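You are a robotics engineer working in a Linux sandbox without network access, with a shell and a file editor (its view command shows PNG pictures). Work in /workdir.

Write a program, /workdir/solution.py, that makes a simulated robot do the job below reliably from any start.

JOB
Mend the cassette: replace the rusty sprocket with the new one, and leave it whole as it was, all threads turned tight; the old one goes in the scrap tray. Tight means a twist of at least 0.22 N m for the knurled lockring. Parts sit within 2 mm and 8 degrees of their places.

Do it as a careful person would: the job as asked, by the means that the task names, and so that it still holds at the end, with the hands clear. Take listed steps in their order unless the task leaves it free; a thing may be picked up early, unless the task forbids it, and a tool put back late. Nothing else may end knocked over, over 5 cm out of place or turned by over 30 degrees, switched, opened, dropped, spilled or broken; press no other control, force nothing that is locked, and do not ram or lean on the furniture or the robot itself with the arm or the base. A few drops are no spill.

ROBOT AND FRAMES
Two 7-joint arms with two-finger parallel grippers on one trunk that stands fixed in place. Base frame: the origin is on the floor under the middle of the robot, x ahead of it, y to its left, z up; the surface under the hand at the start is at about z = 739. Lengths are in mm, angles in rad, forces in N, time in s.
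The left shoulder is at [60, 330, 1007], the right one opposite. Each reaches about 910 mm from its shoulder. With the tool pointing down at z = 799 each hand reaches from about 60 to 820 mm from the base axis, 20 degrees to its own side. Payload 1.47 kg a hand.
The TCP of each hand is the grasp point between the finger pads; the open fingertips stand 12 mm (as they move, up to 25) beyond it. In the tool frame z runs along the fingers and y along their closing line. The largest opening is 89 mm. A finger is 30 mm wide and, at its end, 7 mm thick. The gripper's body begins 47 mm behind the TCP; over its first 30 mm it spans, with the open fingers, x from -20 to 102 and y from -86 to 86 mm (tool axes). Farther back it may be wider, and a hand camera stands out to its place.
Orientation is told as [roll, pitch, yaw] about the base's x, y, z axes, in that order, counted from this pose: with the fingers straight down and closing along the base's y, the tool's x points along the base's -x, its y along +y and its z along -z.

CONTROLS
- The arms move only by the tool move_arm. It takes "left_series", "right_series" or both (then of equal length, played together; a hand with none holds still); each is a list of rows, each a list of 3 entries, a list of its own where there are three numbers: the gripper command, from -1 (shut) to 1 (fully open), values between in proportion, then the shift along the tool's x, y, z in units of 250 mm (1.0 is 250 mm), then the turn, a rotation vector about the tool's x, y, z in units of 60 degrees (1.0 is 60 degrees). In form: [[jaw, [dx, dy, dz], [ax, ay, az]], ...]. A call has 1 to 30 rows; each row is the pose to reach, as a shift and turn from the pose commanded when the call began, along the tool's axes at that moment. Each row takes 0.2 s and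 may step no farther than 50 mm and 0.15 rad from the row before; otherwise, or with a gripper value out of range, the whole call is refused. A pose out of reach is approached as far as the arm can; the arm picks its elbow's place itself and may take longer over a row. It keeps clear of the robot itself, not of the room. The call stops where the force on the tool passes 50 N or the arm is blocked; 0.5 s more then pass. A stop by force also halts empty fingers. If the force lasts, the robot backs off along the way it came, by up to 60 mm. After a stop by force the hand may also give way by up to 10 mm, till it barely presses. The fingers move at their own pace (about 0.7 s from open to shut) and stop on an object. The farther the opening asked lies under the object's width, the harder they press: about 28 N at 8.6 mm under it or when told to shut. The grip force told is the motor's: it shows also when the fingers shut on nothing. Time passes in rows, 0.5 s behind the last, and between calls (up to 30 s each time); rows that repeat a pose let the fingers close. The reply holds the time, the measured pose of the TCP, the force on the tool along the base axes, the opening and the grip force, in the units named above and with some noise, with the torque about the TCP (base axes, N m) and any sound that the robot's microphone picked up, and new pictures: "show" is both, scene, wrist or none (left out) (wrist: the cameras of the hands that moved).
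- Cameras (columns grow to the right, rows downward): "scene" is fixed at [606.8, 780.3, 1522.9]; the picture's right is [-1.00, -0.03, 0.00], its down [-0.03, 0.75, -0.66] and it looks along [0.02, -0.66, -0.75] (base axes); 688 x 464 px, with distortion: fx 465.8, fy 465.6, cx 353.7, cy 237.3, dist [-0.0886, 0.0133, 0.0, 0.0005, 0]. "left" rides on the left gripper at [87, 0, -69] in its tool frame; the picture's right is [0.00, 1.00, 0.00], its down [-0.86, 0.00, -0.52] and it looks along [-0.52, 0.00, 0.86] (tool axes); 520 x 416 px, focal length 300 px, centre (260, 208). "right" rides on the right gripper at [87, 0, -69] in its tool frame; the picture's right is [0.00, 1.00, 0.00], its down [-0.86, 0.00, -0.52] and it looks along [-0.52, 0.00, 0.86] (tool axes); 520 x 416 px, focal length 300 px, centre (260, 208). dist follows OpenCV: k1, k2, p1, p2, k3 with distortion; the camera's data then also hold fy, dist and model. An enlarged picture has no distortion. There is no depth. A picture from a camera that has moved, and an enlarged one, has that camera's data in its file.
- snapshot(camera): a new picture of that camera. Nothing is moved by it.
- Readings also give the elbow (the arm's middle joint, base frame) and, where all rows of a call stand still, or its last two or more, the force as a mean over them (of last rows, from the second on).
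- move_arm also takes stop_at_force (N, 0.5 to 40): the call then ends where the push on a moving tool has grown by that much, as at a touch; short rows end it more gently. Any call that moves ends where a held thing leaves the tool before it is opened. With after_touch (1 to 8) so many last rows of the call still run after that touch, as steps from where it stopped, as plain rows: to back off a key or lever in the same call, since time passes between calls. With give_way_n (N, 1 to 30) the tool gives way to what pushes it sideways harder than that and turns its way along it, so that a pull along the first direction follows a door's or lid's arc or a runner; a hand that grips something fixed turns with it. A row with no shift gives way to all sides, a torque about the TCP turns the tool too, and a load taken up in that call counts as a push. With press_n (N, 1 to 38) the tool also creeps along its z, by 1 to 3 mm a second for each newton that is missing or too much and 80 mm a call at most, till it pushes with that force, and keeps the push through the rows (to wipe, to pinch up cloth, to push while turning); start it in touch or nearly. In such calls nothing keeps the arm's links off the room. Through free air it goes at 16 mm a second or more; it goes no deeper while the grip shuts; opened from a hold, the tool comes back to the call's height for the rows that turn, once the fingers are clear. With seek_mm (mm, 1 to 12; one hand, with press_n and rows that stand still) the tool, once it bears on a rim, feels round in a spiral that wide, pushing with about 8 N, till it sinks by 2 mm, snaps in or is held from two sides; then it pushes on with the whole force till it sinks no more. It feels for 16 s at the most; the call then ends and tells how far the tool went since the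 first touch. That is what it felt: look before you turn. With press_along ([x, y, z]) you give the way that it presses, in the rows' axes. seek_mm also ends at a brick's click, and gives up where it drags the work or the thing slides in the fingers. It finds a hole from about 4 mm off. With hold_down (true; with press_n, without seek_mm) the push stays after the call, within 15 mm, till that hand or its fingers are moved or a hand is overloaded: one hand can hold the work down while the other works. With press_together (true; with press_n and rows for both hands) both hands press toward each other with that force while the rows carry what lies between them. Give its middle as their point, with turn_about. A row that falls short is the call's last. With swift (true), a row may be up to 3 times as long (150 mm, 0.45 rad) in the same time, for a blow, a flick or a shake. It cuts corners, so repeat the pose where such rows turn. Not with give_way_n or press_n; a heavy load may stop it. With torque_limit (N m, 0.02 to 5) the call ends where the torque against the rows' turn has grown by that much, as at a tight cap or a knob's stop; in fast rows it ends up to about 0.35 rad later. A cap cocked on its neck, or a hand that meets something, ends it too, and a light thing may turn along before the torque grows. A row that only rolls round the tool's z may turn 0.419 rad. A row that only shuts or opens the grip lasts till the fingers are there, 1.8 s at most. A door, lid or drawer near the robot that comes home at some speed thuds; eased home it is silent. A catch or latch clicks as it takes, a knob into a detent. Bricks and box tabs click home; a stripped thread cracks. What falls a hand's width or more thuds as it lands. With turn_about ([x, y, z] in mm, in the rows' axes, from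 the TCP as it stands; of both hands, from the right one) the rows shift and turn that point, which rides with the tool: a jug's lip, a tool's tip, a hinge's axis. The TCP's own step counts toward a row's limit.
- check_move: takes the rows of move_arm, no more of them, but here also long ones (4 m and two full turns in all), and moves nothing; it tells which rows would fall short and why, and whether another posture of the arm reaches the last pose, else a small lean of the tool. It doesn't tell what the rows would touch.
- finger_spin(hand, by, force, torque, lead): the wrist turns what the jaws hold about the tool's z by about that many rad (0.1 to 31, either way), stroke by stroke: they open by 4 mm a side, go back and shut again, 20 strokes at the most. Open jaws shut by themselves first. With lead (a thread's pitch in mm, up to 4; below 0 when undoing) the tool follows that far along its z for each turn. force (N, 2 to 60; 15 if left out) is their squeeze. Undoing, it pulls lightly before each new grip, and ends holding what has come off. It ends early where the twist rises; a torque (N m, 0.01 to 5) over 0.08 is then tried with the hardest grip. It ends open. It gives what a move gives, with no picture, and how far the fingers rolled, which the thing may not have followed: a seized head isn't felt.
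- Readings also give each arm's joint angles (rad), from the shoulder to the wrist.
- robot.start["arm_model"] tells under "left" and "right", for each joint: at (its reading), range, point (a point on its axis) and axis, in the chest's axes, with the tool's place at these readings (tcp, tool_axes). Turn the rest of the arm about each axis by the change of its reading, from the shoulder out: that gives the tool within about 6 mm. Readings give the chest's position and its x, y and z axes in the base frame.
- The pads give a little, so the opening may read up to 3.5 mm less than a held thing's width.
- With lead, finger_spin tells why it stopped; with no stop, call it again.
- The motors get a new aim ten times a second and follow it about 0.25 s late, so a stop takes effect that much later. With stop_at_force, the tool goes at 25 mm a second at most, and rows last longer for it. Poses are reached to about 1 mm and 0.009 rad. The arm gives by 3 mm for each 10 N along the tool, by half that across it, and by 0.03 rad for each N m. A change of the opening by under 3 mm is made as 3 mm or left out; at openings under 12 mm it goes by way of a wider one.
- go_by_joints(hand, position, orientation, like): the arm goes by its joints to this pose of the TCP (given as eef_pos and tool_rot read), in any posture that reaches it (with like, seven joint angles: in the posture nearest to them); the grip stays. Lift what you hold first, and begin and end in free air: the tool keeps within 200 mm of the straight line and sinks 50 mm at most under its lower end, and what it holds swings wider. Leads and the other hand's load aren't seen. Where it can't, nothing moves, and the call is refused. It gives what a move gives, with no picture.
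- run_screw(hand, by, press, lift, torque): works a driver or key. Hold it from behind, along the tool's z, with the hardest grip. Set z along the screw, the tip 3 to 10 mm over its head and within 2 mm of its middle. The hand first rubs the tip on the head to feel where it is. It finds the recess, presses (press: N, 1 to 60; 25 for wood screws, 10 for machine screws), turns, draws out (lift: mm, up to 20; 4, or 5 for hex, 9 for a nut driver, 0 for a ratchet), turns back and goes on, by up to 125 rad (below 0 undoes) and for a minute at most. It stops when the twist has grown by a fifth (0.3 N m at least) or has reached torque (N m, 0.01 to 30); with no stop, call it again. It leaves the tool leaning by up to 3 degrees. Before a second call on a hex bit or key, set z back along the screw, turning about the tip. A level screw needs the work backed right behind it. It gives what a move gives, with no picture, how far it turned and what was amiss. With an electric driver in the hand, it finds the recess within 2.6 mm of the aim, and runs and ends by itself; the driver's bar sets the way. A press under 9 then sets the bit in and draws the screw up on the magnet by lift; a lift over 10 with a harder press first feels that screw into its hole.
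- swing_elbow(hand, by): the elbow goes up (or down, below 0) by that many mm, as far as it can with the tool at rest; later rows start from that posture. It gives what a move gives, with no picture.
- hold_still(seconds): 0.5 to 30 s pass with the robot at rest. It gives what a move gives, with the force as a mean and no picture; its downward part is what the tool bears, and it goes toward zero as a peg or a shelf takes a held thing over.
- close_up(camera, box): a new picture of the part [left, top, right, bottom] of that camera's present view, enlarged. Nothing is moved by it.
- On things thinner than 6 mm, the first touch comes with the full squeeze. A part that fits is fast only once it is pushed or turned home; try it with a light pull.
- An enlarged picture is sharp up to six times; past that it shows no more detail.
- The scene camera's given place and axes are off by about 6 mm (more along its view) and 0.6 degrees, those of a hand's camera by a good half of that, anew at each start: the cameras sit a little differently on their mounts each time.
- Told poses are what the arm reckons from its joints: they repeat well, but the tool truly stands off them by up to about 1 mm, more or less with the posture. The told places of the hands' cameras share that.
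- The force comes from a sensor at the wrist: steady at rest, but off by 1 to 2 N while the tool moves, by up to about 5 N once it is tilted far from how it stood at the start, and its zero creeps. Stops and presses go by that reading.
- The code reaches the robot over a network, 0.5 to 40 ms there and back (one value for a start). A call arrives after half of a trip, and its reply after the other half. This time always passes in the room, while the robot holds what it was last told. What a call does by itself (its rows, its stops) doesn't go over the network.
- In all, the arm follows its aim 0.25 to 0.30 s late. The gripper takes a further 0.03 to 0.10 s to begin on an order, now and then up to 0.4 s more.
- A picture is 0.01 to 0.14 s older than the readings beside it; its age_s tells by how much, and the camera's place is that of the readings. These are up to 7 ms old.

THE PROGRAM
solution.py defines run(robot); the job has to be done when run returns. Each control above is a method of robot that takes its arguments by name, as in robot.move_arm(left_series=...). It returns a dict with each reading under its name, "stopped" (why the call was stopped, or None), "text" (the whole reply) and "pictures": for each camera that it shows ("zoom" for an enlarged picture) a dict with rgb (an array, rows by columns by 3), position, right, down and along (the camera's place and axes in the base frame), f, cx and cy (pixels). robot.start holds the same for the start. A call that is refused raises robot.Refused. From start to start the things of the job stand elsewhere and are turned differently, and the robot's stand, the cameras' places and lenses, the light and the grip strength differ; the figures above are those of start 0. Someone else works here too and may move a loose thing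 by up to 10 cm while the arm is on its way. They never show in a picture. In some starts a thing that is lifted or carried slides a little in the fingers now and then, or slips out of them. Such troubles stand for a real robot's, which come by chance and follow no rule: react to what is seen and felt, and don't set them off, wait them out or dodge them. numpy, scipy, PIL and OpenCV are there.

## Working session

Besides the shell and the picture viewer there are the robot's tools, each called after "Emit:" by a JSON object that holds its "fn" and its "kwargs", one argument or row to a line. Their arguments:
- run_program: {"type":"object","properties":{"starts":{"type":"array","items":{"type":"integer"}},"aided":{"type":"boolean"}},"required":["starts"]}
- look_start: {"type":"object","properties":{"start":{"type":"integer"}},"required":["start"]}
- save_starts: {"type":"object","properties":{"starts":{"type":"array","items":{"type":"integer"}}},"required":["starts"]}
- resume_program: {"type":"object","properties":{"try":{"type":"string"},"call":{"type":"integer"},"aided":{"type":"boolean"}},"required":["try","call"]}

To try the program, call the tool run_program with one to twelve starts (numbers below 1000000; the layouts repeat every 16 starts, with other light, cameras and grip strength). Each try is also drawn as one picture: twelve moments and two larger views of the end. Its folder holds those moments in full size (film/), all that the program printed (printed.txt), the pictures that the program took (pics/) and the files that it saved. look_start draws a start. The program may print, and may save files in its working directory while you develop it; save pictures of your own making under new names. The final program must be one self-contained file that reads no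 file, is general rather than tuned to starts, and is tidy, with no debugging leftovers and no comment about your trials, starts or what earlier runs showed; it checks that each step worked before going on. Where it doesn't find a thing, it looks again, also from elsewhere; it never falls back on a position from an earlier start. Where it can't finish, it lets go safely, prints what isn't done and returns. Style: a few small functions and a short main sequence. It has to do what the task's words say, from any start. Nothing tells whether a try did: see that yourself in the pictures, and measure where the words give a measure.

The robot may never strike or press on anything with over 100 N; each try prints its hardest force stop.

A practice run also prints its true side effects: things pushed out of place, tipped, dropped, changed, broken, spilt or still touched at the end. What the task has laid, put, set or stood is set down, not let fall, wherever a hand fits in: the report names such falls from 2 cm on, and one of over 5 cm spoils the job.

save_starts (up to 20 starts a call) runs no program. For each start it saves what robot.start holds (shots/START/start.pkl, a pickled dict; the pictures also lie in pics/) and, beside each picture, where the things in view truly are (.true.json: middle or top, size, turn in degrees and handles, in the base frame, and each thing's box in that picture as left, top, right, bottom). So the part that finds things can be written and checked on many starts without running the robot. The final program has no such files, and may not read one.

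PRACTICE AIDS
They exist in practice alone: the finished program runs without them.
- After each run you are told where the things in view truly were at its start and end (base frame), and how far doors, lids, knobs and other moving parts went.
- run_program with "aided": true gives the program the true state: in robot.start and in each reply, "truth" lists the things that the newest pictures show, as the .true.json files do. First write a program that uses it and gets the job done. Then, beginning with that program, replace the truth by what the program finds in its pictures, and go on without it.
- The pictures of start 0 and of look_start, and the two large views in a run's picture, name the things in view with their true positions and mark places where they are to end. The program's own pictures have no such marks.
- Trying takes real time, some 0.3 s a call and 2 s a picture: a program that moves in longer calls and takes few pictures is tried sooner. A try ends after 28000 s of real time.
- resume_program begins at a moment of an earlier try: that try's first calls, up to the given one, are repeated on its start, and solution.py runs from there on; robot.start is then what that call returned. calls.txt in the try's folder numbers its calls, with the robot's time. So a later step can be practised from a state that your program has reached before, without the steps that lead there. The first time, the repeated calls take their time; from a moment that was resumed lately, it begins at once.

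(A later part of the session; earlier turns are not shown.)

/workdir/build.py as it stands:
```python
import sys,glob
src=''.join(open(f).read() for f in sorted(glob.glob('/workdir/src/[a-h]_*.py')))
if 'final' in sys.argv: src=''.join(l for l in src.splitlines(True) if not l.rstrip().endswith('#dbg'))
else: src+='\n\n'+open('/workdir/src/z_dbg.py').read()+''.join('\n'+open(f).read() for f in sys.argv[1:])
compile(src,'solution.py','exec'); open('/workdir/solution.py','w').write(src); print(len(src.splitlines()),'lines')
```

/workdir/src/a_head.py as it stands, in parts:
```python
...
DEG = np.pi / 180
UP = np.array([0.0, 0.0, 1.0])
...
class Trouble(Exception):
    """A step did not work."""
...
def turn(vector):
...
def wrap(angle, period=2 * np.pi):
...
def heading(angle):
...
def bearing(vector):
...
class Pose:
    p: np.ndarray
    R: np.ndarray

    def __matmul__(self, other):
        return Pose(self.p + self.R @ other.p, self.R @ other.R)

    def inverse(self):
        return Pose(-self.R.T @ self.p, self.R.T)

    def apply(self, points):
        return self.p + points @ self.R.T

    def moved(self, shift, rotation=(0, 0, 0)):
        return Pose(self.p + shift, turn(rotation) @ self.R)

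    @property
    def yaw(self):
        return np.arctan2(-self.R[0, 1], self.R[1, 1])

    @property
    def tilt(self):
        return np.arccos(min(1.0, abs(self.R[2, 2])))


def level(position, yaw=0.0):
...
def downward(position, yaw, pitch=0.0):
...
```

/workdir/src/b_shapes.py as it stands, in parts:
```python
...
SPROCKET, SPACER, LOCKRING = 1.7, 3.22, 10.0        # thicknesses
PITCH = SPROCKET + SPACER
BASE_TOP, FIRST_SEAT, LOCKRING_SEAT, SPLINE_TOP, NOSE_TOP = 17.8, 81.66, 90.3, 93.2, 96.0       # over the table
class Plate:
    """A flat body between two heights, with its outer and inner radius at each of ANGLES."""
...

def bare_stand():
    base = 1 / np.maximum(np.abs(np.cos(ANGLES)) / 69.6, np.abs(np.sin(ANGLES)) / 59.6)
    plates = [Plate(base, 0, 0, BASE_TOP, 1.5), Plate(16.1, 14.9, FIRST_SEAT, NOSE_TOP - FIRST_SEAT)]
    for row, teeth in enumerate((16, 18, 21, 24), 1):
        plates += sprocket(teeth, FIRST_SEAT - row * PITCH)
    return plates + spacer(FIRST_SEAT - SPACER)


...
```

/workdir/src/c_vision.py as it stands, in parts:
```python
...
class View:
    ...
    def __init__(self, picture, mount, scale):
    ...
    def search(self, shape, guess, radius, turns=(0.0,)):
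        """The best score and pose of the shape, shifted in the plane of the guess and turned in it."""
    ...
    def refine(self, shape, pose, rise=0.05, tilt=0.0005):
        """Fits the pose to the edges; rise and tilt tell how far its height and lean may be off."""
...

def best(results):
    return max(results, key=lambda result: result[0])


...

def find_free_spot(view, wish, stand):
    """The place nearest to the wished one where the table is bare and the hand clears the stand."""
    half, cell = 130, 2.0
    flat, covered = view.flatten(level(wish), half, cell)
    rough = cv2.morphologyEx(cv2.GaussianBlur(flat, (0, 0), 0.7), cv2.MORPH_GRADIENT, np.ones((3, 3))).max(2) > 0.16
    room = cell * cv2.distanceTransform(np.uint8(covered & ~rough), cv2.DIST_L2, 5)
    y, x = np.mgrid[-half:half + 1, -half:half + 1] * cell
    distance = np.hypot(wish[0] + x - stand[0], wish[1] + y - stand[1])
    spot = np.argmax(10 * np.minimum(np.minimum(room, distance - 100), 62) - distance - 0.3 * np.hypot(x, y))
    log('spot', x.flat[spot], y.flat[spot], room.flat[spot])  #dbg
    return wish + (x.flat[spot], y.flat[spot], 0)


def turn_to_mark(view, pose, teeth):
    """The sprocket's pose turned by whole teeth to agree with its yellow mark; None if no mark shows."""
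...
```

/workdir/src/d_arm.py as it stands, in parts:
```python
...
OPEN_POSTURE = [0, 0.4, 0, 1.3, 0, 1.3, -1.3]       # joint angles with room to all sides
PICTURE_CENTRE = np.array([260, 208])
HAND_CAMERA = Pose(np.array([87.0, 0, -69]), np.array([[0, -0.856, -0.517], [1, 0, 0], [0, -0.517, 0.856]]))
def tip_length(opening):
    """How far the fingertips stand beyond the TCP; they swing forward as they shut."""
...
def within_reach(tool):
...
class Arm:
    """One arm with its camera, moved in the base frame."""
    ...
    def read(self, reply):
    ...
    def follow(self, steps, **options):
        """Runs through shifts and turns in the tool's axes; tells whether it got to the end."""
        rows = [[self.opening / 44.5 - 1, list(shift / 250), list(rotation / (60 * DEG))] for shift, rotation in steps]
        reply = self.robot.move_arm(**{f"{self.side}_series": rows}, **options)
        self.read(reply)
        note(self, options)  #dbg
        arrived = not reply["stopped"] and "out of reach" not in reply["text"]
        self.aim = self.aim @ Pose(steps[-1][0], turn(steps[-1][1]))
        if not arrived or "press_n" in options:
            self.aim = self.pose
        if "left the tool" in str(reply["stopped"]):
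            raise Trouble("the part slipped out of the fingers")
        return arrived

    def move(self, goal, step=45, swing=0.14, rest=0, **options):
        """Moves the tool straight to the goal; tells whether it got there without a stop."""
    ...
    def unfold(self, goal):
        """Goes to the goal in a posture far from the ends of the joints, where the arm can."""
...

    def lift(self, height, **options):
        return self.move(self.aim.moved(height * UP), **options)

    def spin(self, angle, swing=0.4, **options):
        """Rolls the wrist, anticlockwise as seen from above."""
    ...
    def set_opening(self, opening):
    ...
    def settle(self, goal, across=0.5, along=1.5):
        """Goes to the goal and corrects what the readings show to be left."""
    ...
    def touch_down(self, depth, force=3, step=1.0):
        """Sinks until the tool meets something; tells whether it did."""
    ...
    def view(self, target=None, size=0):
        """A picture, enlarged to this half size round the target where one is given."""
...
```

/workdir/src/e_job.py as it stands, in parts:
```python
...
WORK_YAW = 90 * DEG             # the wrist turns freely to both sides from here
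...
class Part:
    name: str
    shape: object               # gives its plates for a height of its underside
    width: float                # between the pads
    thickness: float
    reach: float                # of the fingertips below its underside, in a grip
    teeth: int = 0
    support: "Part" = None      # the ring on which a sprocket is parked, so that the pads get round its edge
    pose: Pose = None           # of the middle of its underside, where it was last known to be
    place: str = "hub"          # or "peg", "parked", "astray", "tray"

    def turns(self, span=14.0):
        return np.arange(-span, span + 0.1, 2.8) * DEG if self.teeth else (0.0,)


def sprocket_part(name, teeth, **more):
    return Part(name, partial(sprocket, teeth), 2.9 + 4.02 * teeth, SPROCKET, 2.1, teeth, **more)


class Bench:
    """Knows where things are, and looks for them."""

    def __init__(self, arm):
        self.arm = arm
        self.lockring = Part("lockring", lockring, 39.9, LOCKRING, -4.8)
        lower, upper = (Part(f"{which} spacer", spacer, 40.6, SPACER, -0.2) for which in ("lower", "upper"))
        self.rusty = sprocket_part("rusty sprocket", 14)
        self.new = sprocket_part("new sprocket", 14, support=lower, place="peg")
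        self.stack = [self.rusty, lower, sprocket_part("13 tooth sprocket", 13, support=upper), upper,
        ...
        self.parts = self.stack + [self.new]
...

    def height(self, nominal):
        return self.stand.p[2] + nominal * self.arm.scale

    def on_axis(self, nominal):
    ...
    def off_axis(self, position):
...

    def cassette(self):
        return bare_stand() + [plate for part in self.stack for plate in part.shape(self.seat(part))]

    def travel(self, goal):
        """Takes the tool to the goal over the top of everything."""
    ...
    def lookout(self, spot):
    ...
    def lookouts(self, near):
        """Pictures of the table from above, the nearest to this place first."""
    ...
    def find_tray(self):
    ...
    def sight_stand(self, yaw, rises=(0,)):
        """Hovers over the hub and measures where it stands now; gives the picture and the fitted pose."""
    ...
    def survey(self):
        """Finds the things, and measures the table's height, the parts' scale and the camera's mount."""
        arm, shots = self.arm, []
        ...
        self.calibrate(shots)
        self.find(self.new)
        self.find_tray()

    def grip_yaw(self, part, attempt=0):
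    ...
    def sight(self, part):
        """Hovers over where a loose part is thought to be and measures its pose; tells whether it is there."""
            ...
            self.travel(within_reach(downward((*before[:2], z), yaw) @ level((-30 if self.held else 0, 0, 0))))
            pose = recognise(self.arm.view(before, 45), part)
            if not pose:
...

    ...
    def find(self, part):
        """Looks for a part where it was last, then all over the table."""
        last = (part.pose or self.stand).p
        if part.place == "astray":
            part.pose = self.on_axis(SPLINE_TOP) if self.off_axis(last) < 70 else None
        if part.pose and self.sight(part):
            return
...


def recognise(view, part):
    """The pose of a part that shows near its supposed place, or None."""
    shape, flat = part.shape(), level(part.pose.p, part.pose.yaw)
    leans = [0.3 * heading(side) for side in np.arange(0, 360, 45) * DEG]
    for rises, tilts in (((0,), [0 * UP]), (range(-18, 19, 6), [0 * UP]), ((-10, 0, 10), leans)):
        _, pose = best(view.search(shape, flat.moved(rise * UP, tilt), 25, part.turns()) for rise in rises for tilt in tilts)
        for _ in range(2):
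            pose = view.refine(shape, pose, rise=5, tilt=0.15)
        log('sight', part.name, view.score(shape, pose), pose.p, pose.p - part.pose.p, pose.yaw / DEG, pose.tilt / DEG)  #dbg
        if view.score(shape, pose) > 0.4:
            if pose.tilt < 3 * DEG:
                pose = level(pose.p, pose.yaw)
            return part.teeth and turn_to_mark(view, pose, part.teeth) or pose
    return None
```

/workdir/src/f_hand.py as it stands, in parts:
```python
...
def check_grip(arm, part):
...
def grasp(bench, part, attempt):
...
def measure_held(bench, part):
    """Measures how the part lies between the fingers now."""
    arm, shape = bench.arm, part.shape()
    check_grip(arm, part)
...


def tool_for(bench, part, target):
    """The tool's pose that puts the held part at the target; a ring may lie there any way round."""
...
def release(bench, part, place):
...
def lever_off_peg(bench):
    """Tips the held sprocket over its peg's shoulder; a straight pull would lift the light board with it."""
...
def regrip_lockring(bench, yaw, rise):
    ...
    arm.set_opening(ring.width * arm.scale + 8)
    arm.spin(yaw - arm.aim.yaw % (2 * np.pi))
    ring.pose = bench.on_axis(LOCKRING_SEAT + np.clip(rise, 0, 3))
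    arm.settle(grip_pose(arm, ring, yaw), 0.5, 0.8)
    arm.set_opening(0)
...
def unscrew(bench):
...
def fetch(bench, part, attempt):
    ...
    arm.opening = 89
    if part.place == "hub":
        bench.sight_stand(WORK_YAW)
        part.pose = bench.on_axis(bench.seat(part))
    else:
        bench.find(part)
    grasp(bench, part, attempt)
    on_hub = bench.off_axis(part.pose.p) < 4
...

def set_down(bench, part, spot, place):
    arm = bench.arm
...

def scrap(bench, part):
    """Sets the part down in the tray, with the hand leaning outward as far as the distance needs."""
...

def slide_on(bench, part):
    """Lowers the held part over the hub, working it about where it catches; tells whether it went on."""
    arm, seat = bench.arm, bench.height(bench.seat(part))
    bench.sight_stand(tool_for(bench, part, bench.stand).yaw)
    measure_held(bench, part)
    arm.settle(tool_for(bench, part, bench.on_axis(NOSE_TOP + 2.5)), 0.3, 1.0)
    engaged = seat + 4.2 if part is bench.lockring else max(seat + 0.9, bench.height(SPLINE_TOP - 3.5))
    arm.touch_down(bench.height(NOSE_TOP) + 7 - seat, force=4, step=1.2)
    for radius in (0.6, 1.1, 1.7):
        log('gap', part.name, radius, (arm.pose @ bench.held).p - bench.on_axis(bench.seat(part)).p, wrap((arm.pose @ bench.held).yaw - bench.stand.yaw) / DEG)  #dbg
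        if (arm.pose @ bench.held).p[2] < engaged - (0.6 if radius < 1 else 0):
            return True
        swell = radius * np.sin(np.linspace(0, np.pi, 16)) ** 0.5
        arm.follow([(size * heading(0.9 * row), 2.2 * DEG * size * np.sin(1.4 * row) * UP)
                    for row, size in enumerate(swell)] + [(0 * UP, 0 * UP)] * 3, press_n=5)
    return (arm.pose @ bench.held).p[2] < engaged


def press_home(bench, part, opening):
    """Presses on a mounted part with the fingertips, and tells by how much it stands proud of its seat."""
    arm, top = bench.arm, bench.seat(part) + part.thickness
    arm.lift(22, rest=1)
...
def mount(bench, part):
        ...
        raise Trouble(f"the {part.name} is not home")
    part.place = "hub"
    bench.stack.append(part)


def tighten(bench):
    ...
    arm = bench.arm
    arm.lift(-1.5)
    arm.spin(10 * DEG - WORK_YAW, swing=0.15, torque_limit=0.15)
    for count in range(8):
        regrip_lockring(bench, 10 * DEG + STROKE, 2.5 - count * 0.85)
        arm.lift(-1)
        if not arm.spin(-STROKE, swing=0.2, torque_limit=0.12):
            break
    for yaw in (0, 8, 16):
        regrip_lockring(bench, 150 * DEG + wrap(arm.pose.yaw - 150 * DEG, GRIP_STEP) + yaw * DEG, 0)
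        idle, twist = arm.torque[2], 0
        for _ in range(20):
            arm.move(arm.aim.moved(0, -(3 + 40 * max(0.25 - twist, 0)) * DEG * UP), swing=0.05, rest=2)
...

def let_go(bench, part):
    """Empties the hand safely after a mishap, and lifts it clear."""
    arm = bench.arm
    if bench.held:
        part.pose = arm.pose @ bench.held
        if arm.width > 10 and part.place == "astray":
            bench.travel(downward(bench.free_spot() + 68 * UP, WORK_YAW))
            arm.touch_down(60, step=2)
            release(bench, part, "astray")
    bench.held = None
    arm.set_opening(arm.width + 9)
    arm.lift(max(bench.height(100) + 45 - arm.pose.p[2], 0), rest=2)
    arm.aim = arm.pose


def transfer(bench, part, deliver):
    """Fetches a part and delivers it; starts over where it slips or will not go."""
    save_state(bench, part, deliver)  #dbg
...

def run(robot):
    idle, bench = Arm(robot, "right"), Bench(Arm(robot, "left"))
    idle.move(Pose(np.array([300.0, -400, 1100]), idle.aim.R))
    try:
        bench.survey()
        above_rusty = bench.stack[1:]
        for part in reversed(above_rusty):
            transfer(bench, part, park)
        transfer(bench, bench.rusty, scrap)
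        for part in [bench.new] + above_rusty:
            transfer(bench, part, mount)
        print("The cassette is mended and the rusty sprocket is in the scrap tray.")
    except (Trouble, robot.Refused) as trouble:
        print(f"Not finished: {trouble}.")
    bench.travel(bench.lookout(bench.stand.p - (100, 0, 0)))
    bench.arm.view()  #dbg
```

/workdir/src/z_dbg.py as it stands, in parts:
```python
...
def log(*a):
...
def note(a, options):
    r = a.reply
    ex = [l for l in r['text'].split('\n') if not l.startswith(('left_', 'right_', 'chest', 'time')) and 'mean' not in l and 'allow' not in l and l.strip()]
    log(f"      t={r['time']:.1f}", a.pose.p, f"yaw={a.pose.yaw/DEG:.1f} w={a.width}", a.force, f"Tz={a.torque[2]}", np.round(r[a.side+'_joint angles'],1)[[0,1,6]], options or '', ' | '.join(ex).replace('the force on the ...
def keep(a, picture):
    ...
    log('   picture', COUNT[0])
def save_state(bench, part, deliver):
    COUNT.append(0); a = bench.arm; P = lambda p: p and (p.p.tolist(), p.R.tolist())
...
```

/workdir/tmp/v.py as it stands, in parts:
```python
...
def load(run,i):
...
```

View /workdir/tmp/a.png

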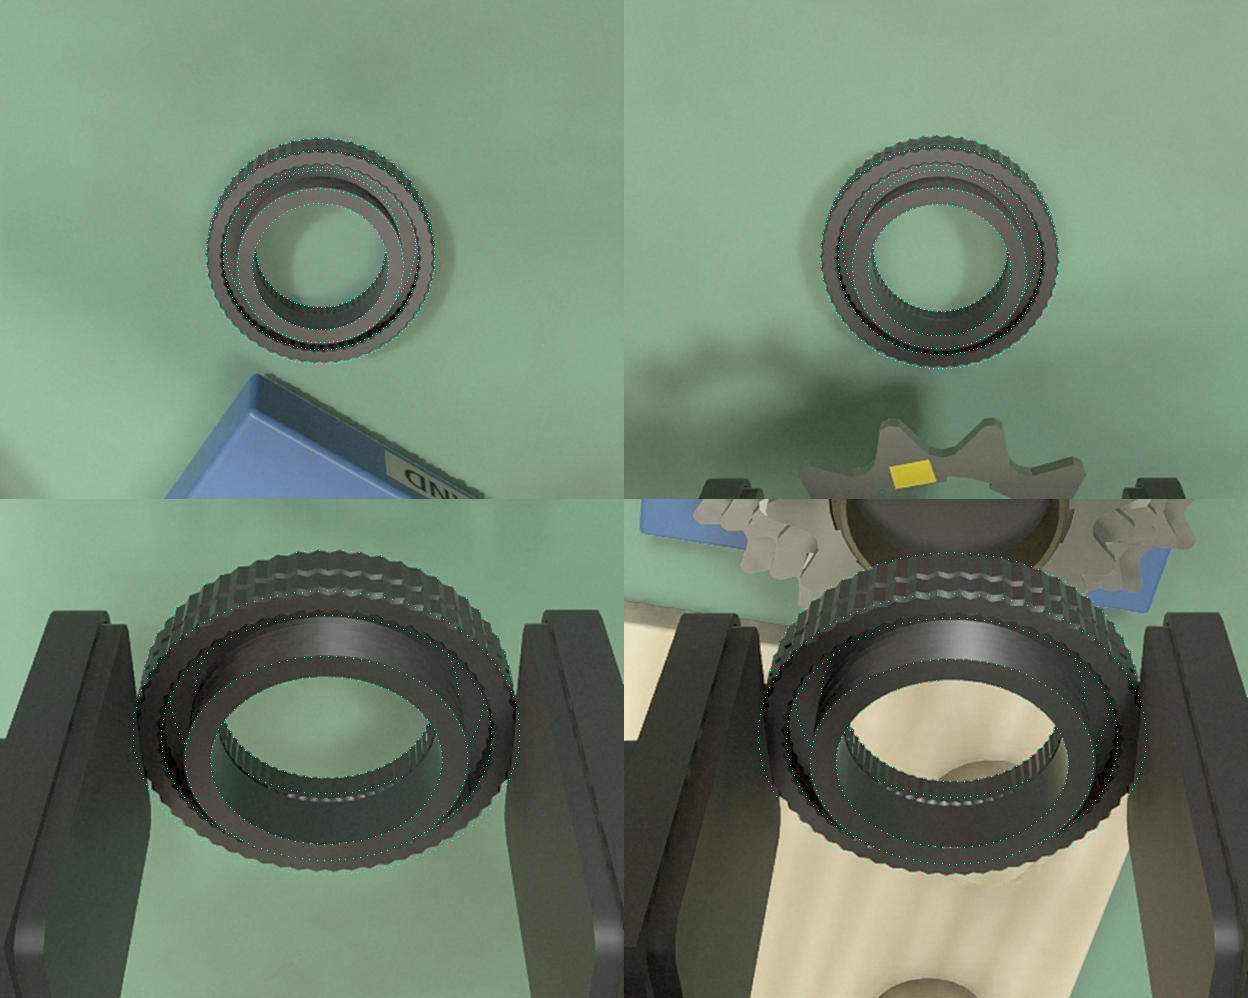

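```bash
cd /workdir && python3 - <<'E'
def sub(p, pairs):
    s=open(p).read()
    for a,b in pairs:
        assert s.count(a)==1,(p,a,s.count(a))
        s=s.replace(a,b)
    open(p,'w').write(s)
sub('src/b_shapes.py',[('''def bare_stand():''','''def overturned_lockring():
    return [Plate(20.25, 17.3, 0.2, 6.8), Plate(14.5, 11.9, 0.2, 9.6)]


def bare_stand():''')])
sub('src/d_arm.py',[('''        if not arrived or "press_n" in options:
            self.aim = self.pose
''','''        if "press_n" in options:
            self.aim.p[2] = self.pose.p[2] - self.force[2] / STIFFNESS[2]
        if not arrived:
            self.aim = self.pose
'''),('''PICTURE_CENTRE =''','''STIFFNESS = np.array([2.7, 2.7, 1.4])               # N/mm, with the fingers down
PICTURE_CENTRE ='''),
('''    def lift(self''','''    @property
    def holding(self):
        return self.opening == 0 and self.width > 1.5

    def lift(self''')])
E
cat > tmp/ed.py <<'E'
def sub(p, pairs):
    s=open('/workdir/src/'+p).read()
    for a,b in pairs:
        assert s.count(a)==1,(p,a,s.count(a))
        s=s.replace(a,b)
    open('/workdir/src/'+p,'w').write(s)
def fn(p, name, new):
    "replace a top-level function or a method"
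    import re
    s=open('/workdir/src/'+p).read()
    m=re.search(r'^( *)def '+name+r'\(', s, re.M); ind=m.group(1)
    e=re.compile(r'\n+(?= {0,%d}[^\s)])'%len(ind)).search(s, m.end())
    end=e.start() if e else len(s.rstrip('\n'))
    s=s[:m.start()]+new.strip('\n')+s[end:] if new.strip() else s[:m.start()]+s[e.end():]
    open('/workdir/src/'+p,'w').write(s)
E
python3 - <<'E'
exec(open('/workdir/tmp/ed.py').read())
sub('e_job.py',[('''    shape: object               # gives its plates for a height of its underside
''','''    shape: object               # gives its plates for a height of its underside
    seat: float                 # the height of its underside on the hub
'''),('''    place: str = "hub"          # or "peg", "parked", "astray", "tray"

''','''    place: str = "hub"          # or "peg", "parked", "astray", "tray"
    overturned: bool = False

    def plates(self):
        return overturned_lockring() if self.overturned and not self.teeth else self.shape()

'''),('''def sprocket_part(name, teeth, **more):
    return Part(name, partial(sprocket, teeth), 2.9 + 4.02 * teeth, SPROCKET, 2.1, teeth, **more)
''','''def sprocket_part(name, teeth, **more):
    return Part(f"{name} sprocket", partial(sprocket, teeth), FIRST_SEAT + (14 - teeth) * PITCH,
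                2.9 + 4.02 * teeth, SPROCKET, 2.1, teeth, **more)


def spacer_part(name, row):
    return Part(f"{name} spacer", spacer, FIRST_SEAT + SPROCKET + row * PITCH, 40.6, SPACER, -0.2)
''')])
s=open('/workdir/src/e_job.py').read()
a=s.index('        self.lockring = Part'); b=s.index('    def height')
s=s[:a]+'''        self.lockring = Part("lockring", lockring, LOCKRING_SEAT, 39.9, LOCKRING, -4.8)
        lower, upper = spacer_part("lower", 0), spacer_part("upper", 1)
        self.rusty, self.new = sprocket_part("rusty", 14), sprocket_part("new", 14, support=lower, place="peg")
        self.above = [lower, sprocket_part("13 tooth", 13, support=upper),
                      upper, sprocket_part("12 tooth", 12, support=self.lockring), self.lockring]
        self.parts = [self.rusty, self.new] + self.above
        self.stand, self.tray = level((600, 150, 739)), None
        self.held = None        # the pose of the carried part in the tool's frame

'''+s[b:]
s=s.replace('''    def __init__(self, arm):
        self.arm = arm
''','''    def __init__(self, robot):
        self.arm, self.helper = Arm(robot, "left"), Arm(robot, "right")
''')
open('/workdir/src/e_job.py','w').write(s)
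fn('e_job.py','seat','')
fn('e_job.py','cassette','''
    def cassette(self):
        return bare_stand() + [plate for part in self.parts if part.place == "hub" for plate in part.shape(part.seat)]
''')
fn('e_job.py','free_spot','''
    def free_spot(self, wish=None):
        wish = self.stand.p - 170 * heading(bearing(self.stand.p)) if wish is None else np.r_[wish, self.height(0)]
        return find_free_spot(next(self.lookouts(wish)), wish, self.stand.p)
''')
fn('e_job.py','recognise','''
def recognise(view, part):
    """Looks for a part round its supposed pose, and notes how it lies; tells whether it is there."""
    score, pose = view.locate(part.shape(), part.pose, part.turns())
    overturned = False
    if score > 0.3 and part.shape is lockring:
        other_score, other_pose = view.locate(overturned_lockring(), pose, part.turns())
        log('   overturned', other_score, score)  #dbg
        if other_score > 0.75 * score:
            score, pose, overturned = max(score, other_score), other_pose, True
    log('sight', part.name, score, pose.p, pose.p - part.pose.p, pose.yaw / DEG, pose.tilt / DEG)  #dbg
    if score < 0.4:
        return False
    if part.teeth:
        marked = turn_to_mark(view, pose, part.teeth)
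        pose, overturned = marked or pose, not marked
    part.pose, part.overturned = pose if pose.tilt > 3 * DEG else level(pose.p, pose.yaw), overturned
    return True
''')
sub('c_vision.py',[('''

def best(results)''','''
    def locate(self, shape, guess, turns):
        """The score and pose of a shape near the guess, which may also lie higher, lower or aslant."""
        flat, found = level(guess.p, guess.yaw), []
        leans = [lean * heading(side) for lean in (0.25, 0.5) for side in np.arange(0, 360, 45) * DEG]
        for starts in ([guess], [flat.moved(rise * UP) for rise in range(-18, 19, 6)],
                       [flat.moved(rise * UP, lean) for rise in (-10, 0, 10) for lean in leans]):
            results = sorted((self.search(shape, start, 25, turns) for start in starts), key=lambda result: -result[0])
            for _, pose in results[:4]:
                for _ in range(2):
                    pose = self.refine(shape, pose, rise=5, tilt=0.15)
                found.append((self.score(shape, pose), pose))
            if best(found)[0] > 0.65:
                break
        return best(found)


def best(results)''')])

sub('f_hand.py',[('''    arm, shape = bench.arm, part.shape()''','''    arm, shape = bench.arm, part.plates()'''),
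('''    arm.spin(yaw - arm.aim.yaw % (2 * np.pi))
''','''    arm.spin(yaw - arm.aim.yaw % (2 * np.pi))
    arm.aim = arm.pose
'''),
('bench.seat(part) + part.thickness','part.seat + part.thickness')])
fn('f_hand.py','fetch','''
def pick_up(bench, part, attempt):
    """Takes the part from wherever it is and lifts it free."""
    arm = bench.arm
    grasp(bench, part, attempt)
    on_hub = bench.off_axis(part.pose.p) < 4
    if part.place == "peg":
        lever_off_peg(bench)
    elif part is bench.lockring and on_hub and not (part.overturned or part.pose.tilt):
        unscrew(bench)
    if on_hub and not arm.lift(bench.height(NOSE_TOP) + 5 - (arm.pose @ bench.held).p[2], step=3, stop_at_force=10):
        raise Trouble(f"the {part.name} is stuck on the hub")
    part.place = "astray"
''')
fn('f_hand.py','set_down','')
fn('f_hand.py','park','''
def park(bench, part, spot):
    """Sets a ring on this spot of the mat, or a sprocket on its ring."""
    arm = bench.arm
    if part.support:
        bench.find(part.support)
        spot = part.support.pose.p + part.support.thickness * arm.scale * UP
    bench.travel(downward(spot + 68 * UP, WORK_YAW))
    measure_held(bench, part)
    arm.settle(level(spot + 6 * UP, (arm.pose @ bench.held).yaw) @ bench.held.inverse(), 1.0)
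    arm.touch_down(30)
    check_grip(arm, part)
    release(bench, part, "parked")


def turn_over(bench, part, spot):
    """Passes the part to the other hand, fingertips to fingertips, which sets it down other side up."""
    arm, helper = bench.arm, bench.helper
    bench.travel(downward(spot + 160 * UP, WORK_YAW))
    measure_held(bench, part)
    middle = bench.held @ level(part.thickness / 2 * arm.scale * UP)
    middle = middle @ level((0, 0, 0), middle.inverse().yaw - WORK_YAW)
    meeting = Pose(np.r_[COMMON_GROUND, bench.height(170)], turn((-90 * DEG, 0, 0)))
    beyond = tip_length(arm.width) - 6
    taking = meeting @ level(-beyond * UP, np.pi)
    arm.settle(meeting @ middle.inverse())
    helper.scale = arm.scale
    helper.unfold(taking @ level(-120 * UP))
    helper.opening = arm.width + 14
    helper.settle(taking @ level(-25 * UP))
    if helper.move(helper.aim @ level(25 * UP), step=3, stop_at_force=5):
        helper.set_opening(0)
    log('handover', helper.width, arm.width, helper.force, arm.force)  #dbg
    if abs(helper.width - arm.width) < 4:
        release(bench, part, "astray")
        part.pose, part.overturned = level(spot), False
        arm.move(arm.aim @ level(-50 * UP), step=10)
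        arm.move(downward((400, 400, bench.height(260)), WORK_YAW))
        helper.move(downward(spot + (beyond + 15) * UP, 0), step=25, rest=2)
        helper.touch_down(30)
    withdraw_helper(bench)
    if bench.held:
        raise Trouble(f"the other hand does not get hold of the {part.name}")


def withdraw_helper(bench):
    helper = bench.helper
    if np.linalg.norm(helper.aim.p - HELPER_REST.p) > 20:
        helper.set_opening(helper.width + 10)
        helper.move(helper.aim @ level(-130 * UP), step=20)
        helper.move(HELPER_REST)
''')
sub('f_hand.py',[('def scrap(bench, part):','def scrap(bench, part):')])
fn('f_hand.py','slide_on','''
def slide_on(bench, part):
    """Lowers the held part over the hub, working it about where it catches; tells whether it went on."""
    arm, seat = bench.arm, bench.height(part.seat)
    bench.sight_stand(tool_for(bench, part, bench.stand).yaw)
    measure_held(bench, part)
    arm.settle(tool_for(bench, part, bench.on_axis(NOSE_TOP + 2.5)), 0.4, 1.0)
    engaged = seat + 4.2 if part is bench.lockring else max(seat + 0.9, bench.height(SPLINE_TOP - 3.5))
    unloaded = arm.force
    arm.touch_down(bench.height(NOSE_TOP) + 7 - seat, force=4, step=1.2)
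    for radius in (0.6, 1.0, 1.4, 1.8):
        log('gap', part.name, radius, (arm.pose @ bench.held).p - bench.on_axis(part.seat).p, wrap((arm.pose @ bench.held).yaw - bench.stand.yaw) / DEG, arm.force - unloaded)  #dbg
        if (arm.pose @ bench.held).p[2] < engaged - (0.6 if radius < 1 else 0):
            return True
        relief = (arm.force - unloaded) / STIFFNESS * (1, 1, 0) @ arm.aim.R
        swell = np.r_[radius * np.sin(np.linspace(0, 3, 16)) ** 0.5, 0, 0, 0]
        arm.follow([(relief + size * heading(0.9 * row), 2.2 * DEG * size * np.sin(1.4 * row) * UP)
                    for row, size in enumerate(swell)], press_n=5)
    return (arm.pose @ bench.held).p[2] < engaged
''')
sub('f_hand.py',[('''    part.place = "hub"
    bench.stack.append(part)
''','''    part.place = "hub"
'''),('''    arm.lift(-1.5)
    arm.spin(10''','''    arm.lift(arm.pose.p[2] - 1.5 - arm.aim.p[2])
    arm.spin(10'''),('''torque_limit=0.12):
            break
''','''torque_limit=0.12):
            break
    else:
        raise Trouble("the lockring does not take the thread")
'''),('for count in range(8):','for count in range(7):'),('for _ in range(20):','for _ in range(11):')])
fn('f_hand.py','let_go','''
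def let_go(bench, part):
    """Empties the hands safely after a mishap, and takes them clear."""
    arm = bench.arm
    withdraw_helper(bench)
    arm.move(arm.aim, rest=2)
    if bench.held:
        part.pose = bench.ground_under((arm.pose @ bench.held).p)
        if arm.holding and part.place == "astray":
            bench.travel(downward(bench.free_spot() + 68 * UP, WORK_YAW))
            arm.touch_down(60, step=2)
            release(bench, part, "astray")
    bench.held = None
    arm.set_opening(arm.width + 9)
    arm.lift(max(bench.height(100) + 45 - arm.pose.p[2], 0), rest=2)
    arm.aim = arm.pose
''')
fn('f_hand.py','transfer','''
def next_leg(bench, part, goal):
    """What to do with the part once it is in the hand; a fallen part is first put straight."""
    if goal == "tray":
        return scrap
    if part.overturned:
        return partial(turn_over, spot=bench.free_spot(COMMON_GROUND))
    if goal == "parked" or part.place == "astray":
        return partial(park, spot=None if part.support else bench.free_spot())
    return mount


def bring(bench, part, goal):
    """Brings a part to its goal; starts over where it slips or will not go."""
    mishaps = 0
    for _ in range(16):
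        save_state(bench, part, goal)  #dbg
        try:
            if mishaps:
                let_go(bench, part)
            overturned, deliver = part.overturned, next_leg(bench, part, goal)
            bench.arm.opening = 89
            bench.find(part)
            if part.overturned == overturned:
                pick_up(bench, part, mishaps)
                deliver(bench, part)
            if part.place == goal:
                return
        except Trouble as trouble:
            print(f"Mishap with the {part.name}: {trouble}.")
            log('MISHAP', part.name, trouble)  #dbg
            mishaps += 1
    let_go(bench, part)
    raise Trouble(f"the {part.name} did not get to its place ({goal})")
''')
fn('f_hand.py','run','''
def run(robot):
    bench = Bench(robot)
    try:
        bench.helper.move(HELPER_REST)
        bench.survey()
        bench.find(bench.new)
        bench.find_tray()
        for part in reversed(bench.above):
            bring(bench, part, "parked")
        bring(bench, bench.rusty, "tray")
        for part in [bench.new] + bench.above:
            bring(bench, part, "hub")
        print("The cassette is mended and the rusty sprocket is in the scrap tray.")
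    except (Trouble, robot.Refused) as trouble:
        print(f"Not finished: {trouble}.")
    bench.travel(bench.lookout(bench.stand.p - (100, 0, 0)))
    bench.arm.view()  #dbg
''')
sub('e_job.py',[('''        self.find(self.new)
        self.find_tray()
''',''),('RED =','''COMMON_GROUND = (430, 0)        # in easy reach of both hands
HELPER_REST = downward((300, -400, 1100), 0)
RED ='''),('''    def cassette(''','''    def ground_under(self, position):
        return self.on_axis(SPLINE_TOP) if self.off_axis(position) < 30 else level((*position[:2], self.height(9)))

    def cassette('''),
('''        last = (part.pose or self.stand).p
        if part.place == "astray":
            part.pose = self.on_axis(SPLINE_TOP) if self.off_axis(last) < 70 else None
''','''        if part.place == "hub":
            self.sight_stand(WORK_YAW)
            part.pose = self.on_axis(part.seat)
            return
        last = (part.pose or self.stand).p
''')])
s=open('/workdir/src/z_dbg.py').read(); s=s[:s.index('def save_state')]+'''def save_state(bench, part, goal):
    COUNT.append(0); a = bench.arm; P = lambda p: p and (p.p.tolist(), p.R.tolist())
    log('STATE', len(COUNT) - 1, part.name, part.place, '->', goal, 't=%.1f' % max(a.reply['time'], bench.helper.reply['time']))
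    open(f'state{len(COUNT) - 1}.txt', 'w').write(repr(dict(time=a.reply['time'], mount=P(a.mount), scale=float(a.scale), stand=P(bench.stand), tray=P(bench.tray), opening=float(a.opening),
        parts={p.name: (P(p.pose), p.place, bool(p.overturned)) for p in bench.parts}, part=part.name, goal=goal)))
def load_state(robot, s):
    b = Bench(robot); P = lambda p: p and Pose(np.array(p[0]), np.array(p[1])); N = {p.name: p for p in b.parts}
    b.arm.mount, b.arm.scale, b.stand, b.tray, b.arm.opening = P(s['mount']), s['scale'], P(s['stand']), P(s['tray']), s['opening']
    steps = [(p, 'parked') for p in b.above[::-1]] + [(b.rusty, 'tray')] + [(p, 'hub') for p in [b.new] + b.above]
    for n, (p, place, o) in s['parts'].items(): N[n].pose, N[n].place, N[n].overturned = P(p), place, o
    return b, steps[[(p.name, d) for p, d in steps].index((s['part'], s['goal'])):]
'''
s=s.replace('''log(f"      t=''','''log(f"      t=''').replace("and 'allow' not in l","and 'allow' not in l and 'so far' not in l")
open('/workdir/src/z_dbg.py','w').write(s)
E
cat tmp/x0.py; python3 -c "
import json;print(json.dumps(json.load(open('/workdir/shots/5/pics/000_scene.true.json')))[:900])"; python3 - <<'E'
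import pickle
for s in range(16):
    d=pickle.load(open(f'/workdir/shots/{s}/start.pkl','rb')); print(s,d['left_eef_pos'],end='; ')
E
```

```text
def tr(robot,*names,cam='scene'):
    r=robot.snapshot(camera=cam); t=r['truth']
    t=t if isinstance(t,list) else [x for v in t.values() for x in (v['things'] if isinstance(v,dict) else v)]
    return [(x['name'][-6:],x['centre'],x['yaw'],x['tilt']) for x in t if any(n in x['name'] for n in names)]
{"time_s": 0.0, "things": [{"name": "riveted sprocket cluster", "centre": [681.0, 86.0, 811.0], "size": [98.0, 98.0, 15.0], "yaw": -82.0, "tilt": 0, "foot_top_z": [804.0, 819.0], "box": [328, 297, 396, 322]}, {"name": "sixteen tooth sprocket", "centre": [681.0, 86.0, 820.0], "size": [67.0, 67.0, 2.0], "yaw": -82.0, "tilt": 0, "foot_top_z": [819.0, 821.0], "box": [339, 294, 386, 307]}, {"name": "new sprocket", "centre": [594.0, 415.0, 761.0], "size": [59.0, 59.0, 2.0], "yaw": -32.0, "tilt": 0, "foot_top_z": [760.0, 762.0], "box": [268, 269, 298, 279]}, {"name": "thirteen tooth sprocket", "centre": [681.0, 86.0, 829.0], "size": [55.0, 55.0, 2.0], "yaw": -82.0, "tilt": 0, "foot_top_z": [829.0, 830.0], "box": [343, 290, 382, 299]}, {"name": "spacer ring", "centre": [681.0, 86.0, 832.0], "size": [40.0, 40.0, 3.0], "yaw": -82.0, "tilt": 0, "foot_top_z": [830.0, 833.0], "box": [349, 292, 376, 2
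0 [386.0, 256.1, 1062.1]; 1 [460.8, 185.4, 1038.8]; 2 [374.5, 271.8, 1099.3]; 3 [447.9, 671.0, 990.2]; 4 [434.7, 310.5, 999.8]; 5 [412.6, 209.1, 1071.9]; 6 [376.9, 268.6, 1078.6]; 7 [372.0, 122.4, 1129.6]; 8 [397.6, 237.1, 1072.9]; 9 [439.7, 414.2, 1035.8]; 10 [450.7, 286.6, 1042.6]; 11 [357.6, 159.1, 1093.0]; 12 [470.0, 253.0, 983.1]; 13 [358.1, 159.3, 1091.7]; 14 [472.6, 248.6, 1002.9]; 15 [513.0, 404.0, 1039.2]; 
```

```bash
cd /workdir && cat > tmp/x2.py <<'E'
TRUE = {'lockring': 'lockring', '12': 'twelve', '13': 'thirteen', 'upper': 'spacer', 'lower': 'spacer', 'rusty': 'rusty', 'new': 'new spr'}
def truth(robot, part, cams=('left', 'scene')):
    for cam in cams:
        t = robot.snapshot(camera=cam)['truth']
        t = t if isinstance(t, list) else [x for v in t.values() for x in (v['things'] if isinstance(v, dict) else v)]
        t = [(x['name'], x['centre'], x['yaw'], x['tilt']) for x in t if TRUE[part.name.split()[0]] in x['name']]
        if t: break
    return t
def drop(bench, part, rng, distance=None):
    arm = bench.arm
    if distance is None: distance = 0 if rng.random() < 0.3 else rng.uniform(5, 100)
    way = heading(bearing(bench.stand.p) + np.pi + rng.uniform(-.6, .6) if part is not bench.rusty else -np.pi / 2 + rng.uniform(-.3, .2))
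    top = within_reach(downward(bench.on_axis(NOSE_TOP).p + (65 if distance == 0 else 50) * UP, WORK_YAW))
    bench.travel(top)
    if distance == 0:
        arm.set_opening(arm.width + 14)
    else:
        pace = distance / 3
        rows = [[(-1 if i < 2 else 1), list(way @ arm.aim.R * pace * (i + 1) / 250), [0, 0, 0]] for i in range(5)]
        arm.read(bench.arm.robot.move_arm(left_series=rows)); arm.aim = arm.pose; arm.opening = 89
    part.pose = bench.ground_under((arm.pose @ bench.held).p); bench.held = None; arm.opening = 89
    log('DROP', part.name, distance)
def run(robot):
    x = robot.start['left_eef_pos'][0]; rng = np.random.default_rng(int(x * 10))
    bench = Bench(robot); arm = bench.arm
    bench.helper.move(HELPER_REST); bench.survey()
    if round(x) in (435, 447, 448, 451):
        for part in bench.above[:-3:-1]:
            spot = bench.free_spot(COMMON_GROUND); arm.opening = 89
            bench.find(part); pick_up(bench, part, 0)
            try: turn_over(bench, part, spot)
            except Trouble as t: log('MISHAP', t); let_go(bench, part)
            log('TRUTH', truth(robot, part, ['scene']))
            bring(bench, part, 'parked')
            log('TRUTH', truth(robot, part))
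        return
    known = []
    for part in bench.above[::-1] + [bench.rusty]:
        try:
            arm.opening = 89; bench.find(part); pick_up(bench, part, 0); drop(bench, part, rng)
        except Trouble as t: log('MISHAP', t); let_go(bench, part); arm.opening = 89
        next(bench.lookouts(bench.stand.p - (60, 0, 0)))
        t = [k for k in truth(robot, part) if all(np.linalg.norm(np.subtract(k[1], q)) > 3 for q in known)]
        log('TRUTH', part.name, t, [bench.stand.inverse().apply(np.array(k[1])) for k in t])
        if not t: continue
        p = np.array(t[0][1], float); known.append(p)
        bench.travel(within_reach(downward((*p[:2], bench.height(100) + 55), np.clip(bearing(bench.stand.p - p) % (2 * np.pi), .4, 5.5) if bench.off_axis(p) > 30 else WORK_YAW)))
        arm.view(p, 50)
        if bench.off_axis(p) < 45 and p[2] > bench.height(55):
            part.pose = level(p)
            try:
                spot = None if part.support else bench.free_spot()
                bench.sight(part); pick_up(bench, part, 0); let_go(bench, part)
            except Trouble as t: log('MISHAP', t); return
E
python3 build.py tmp/x2.py
```

```text
1144 lines
```

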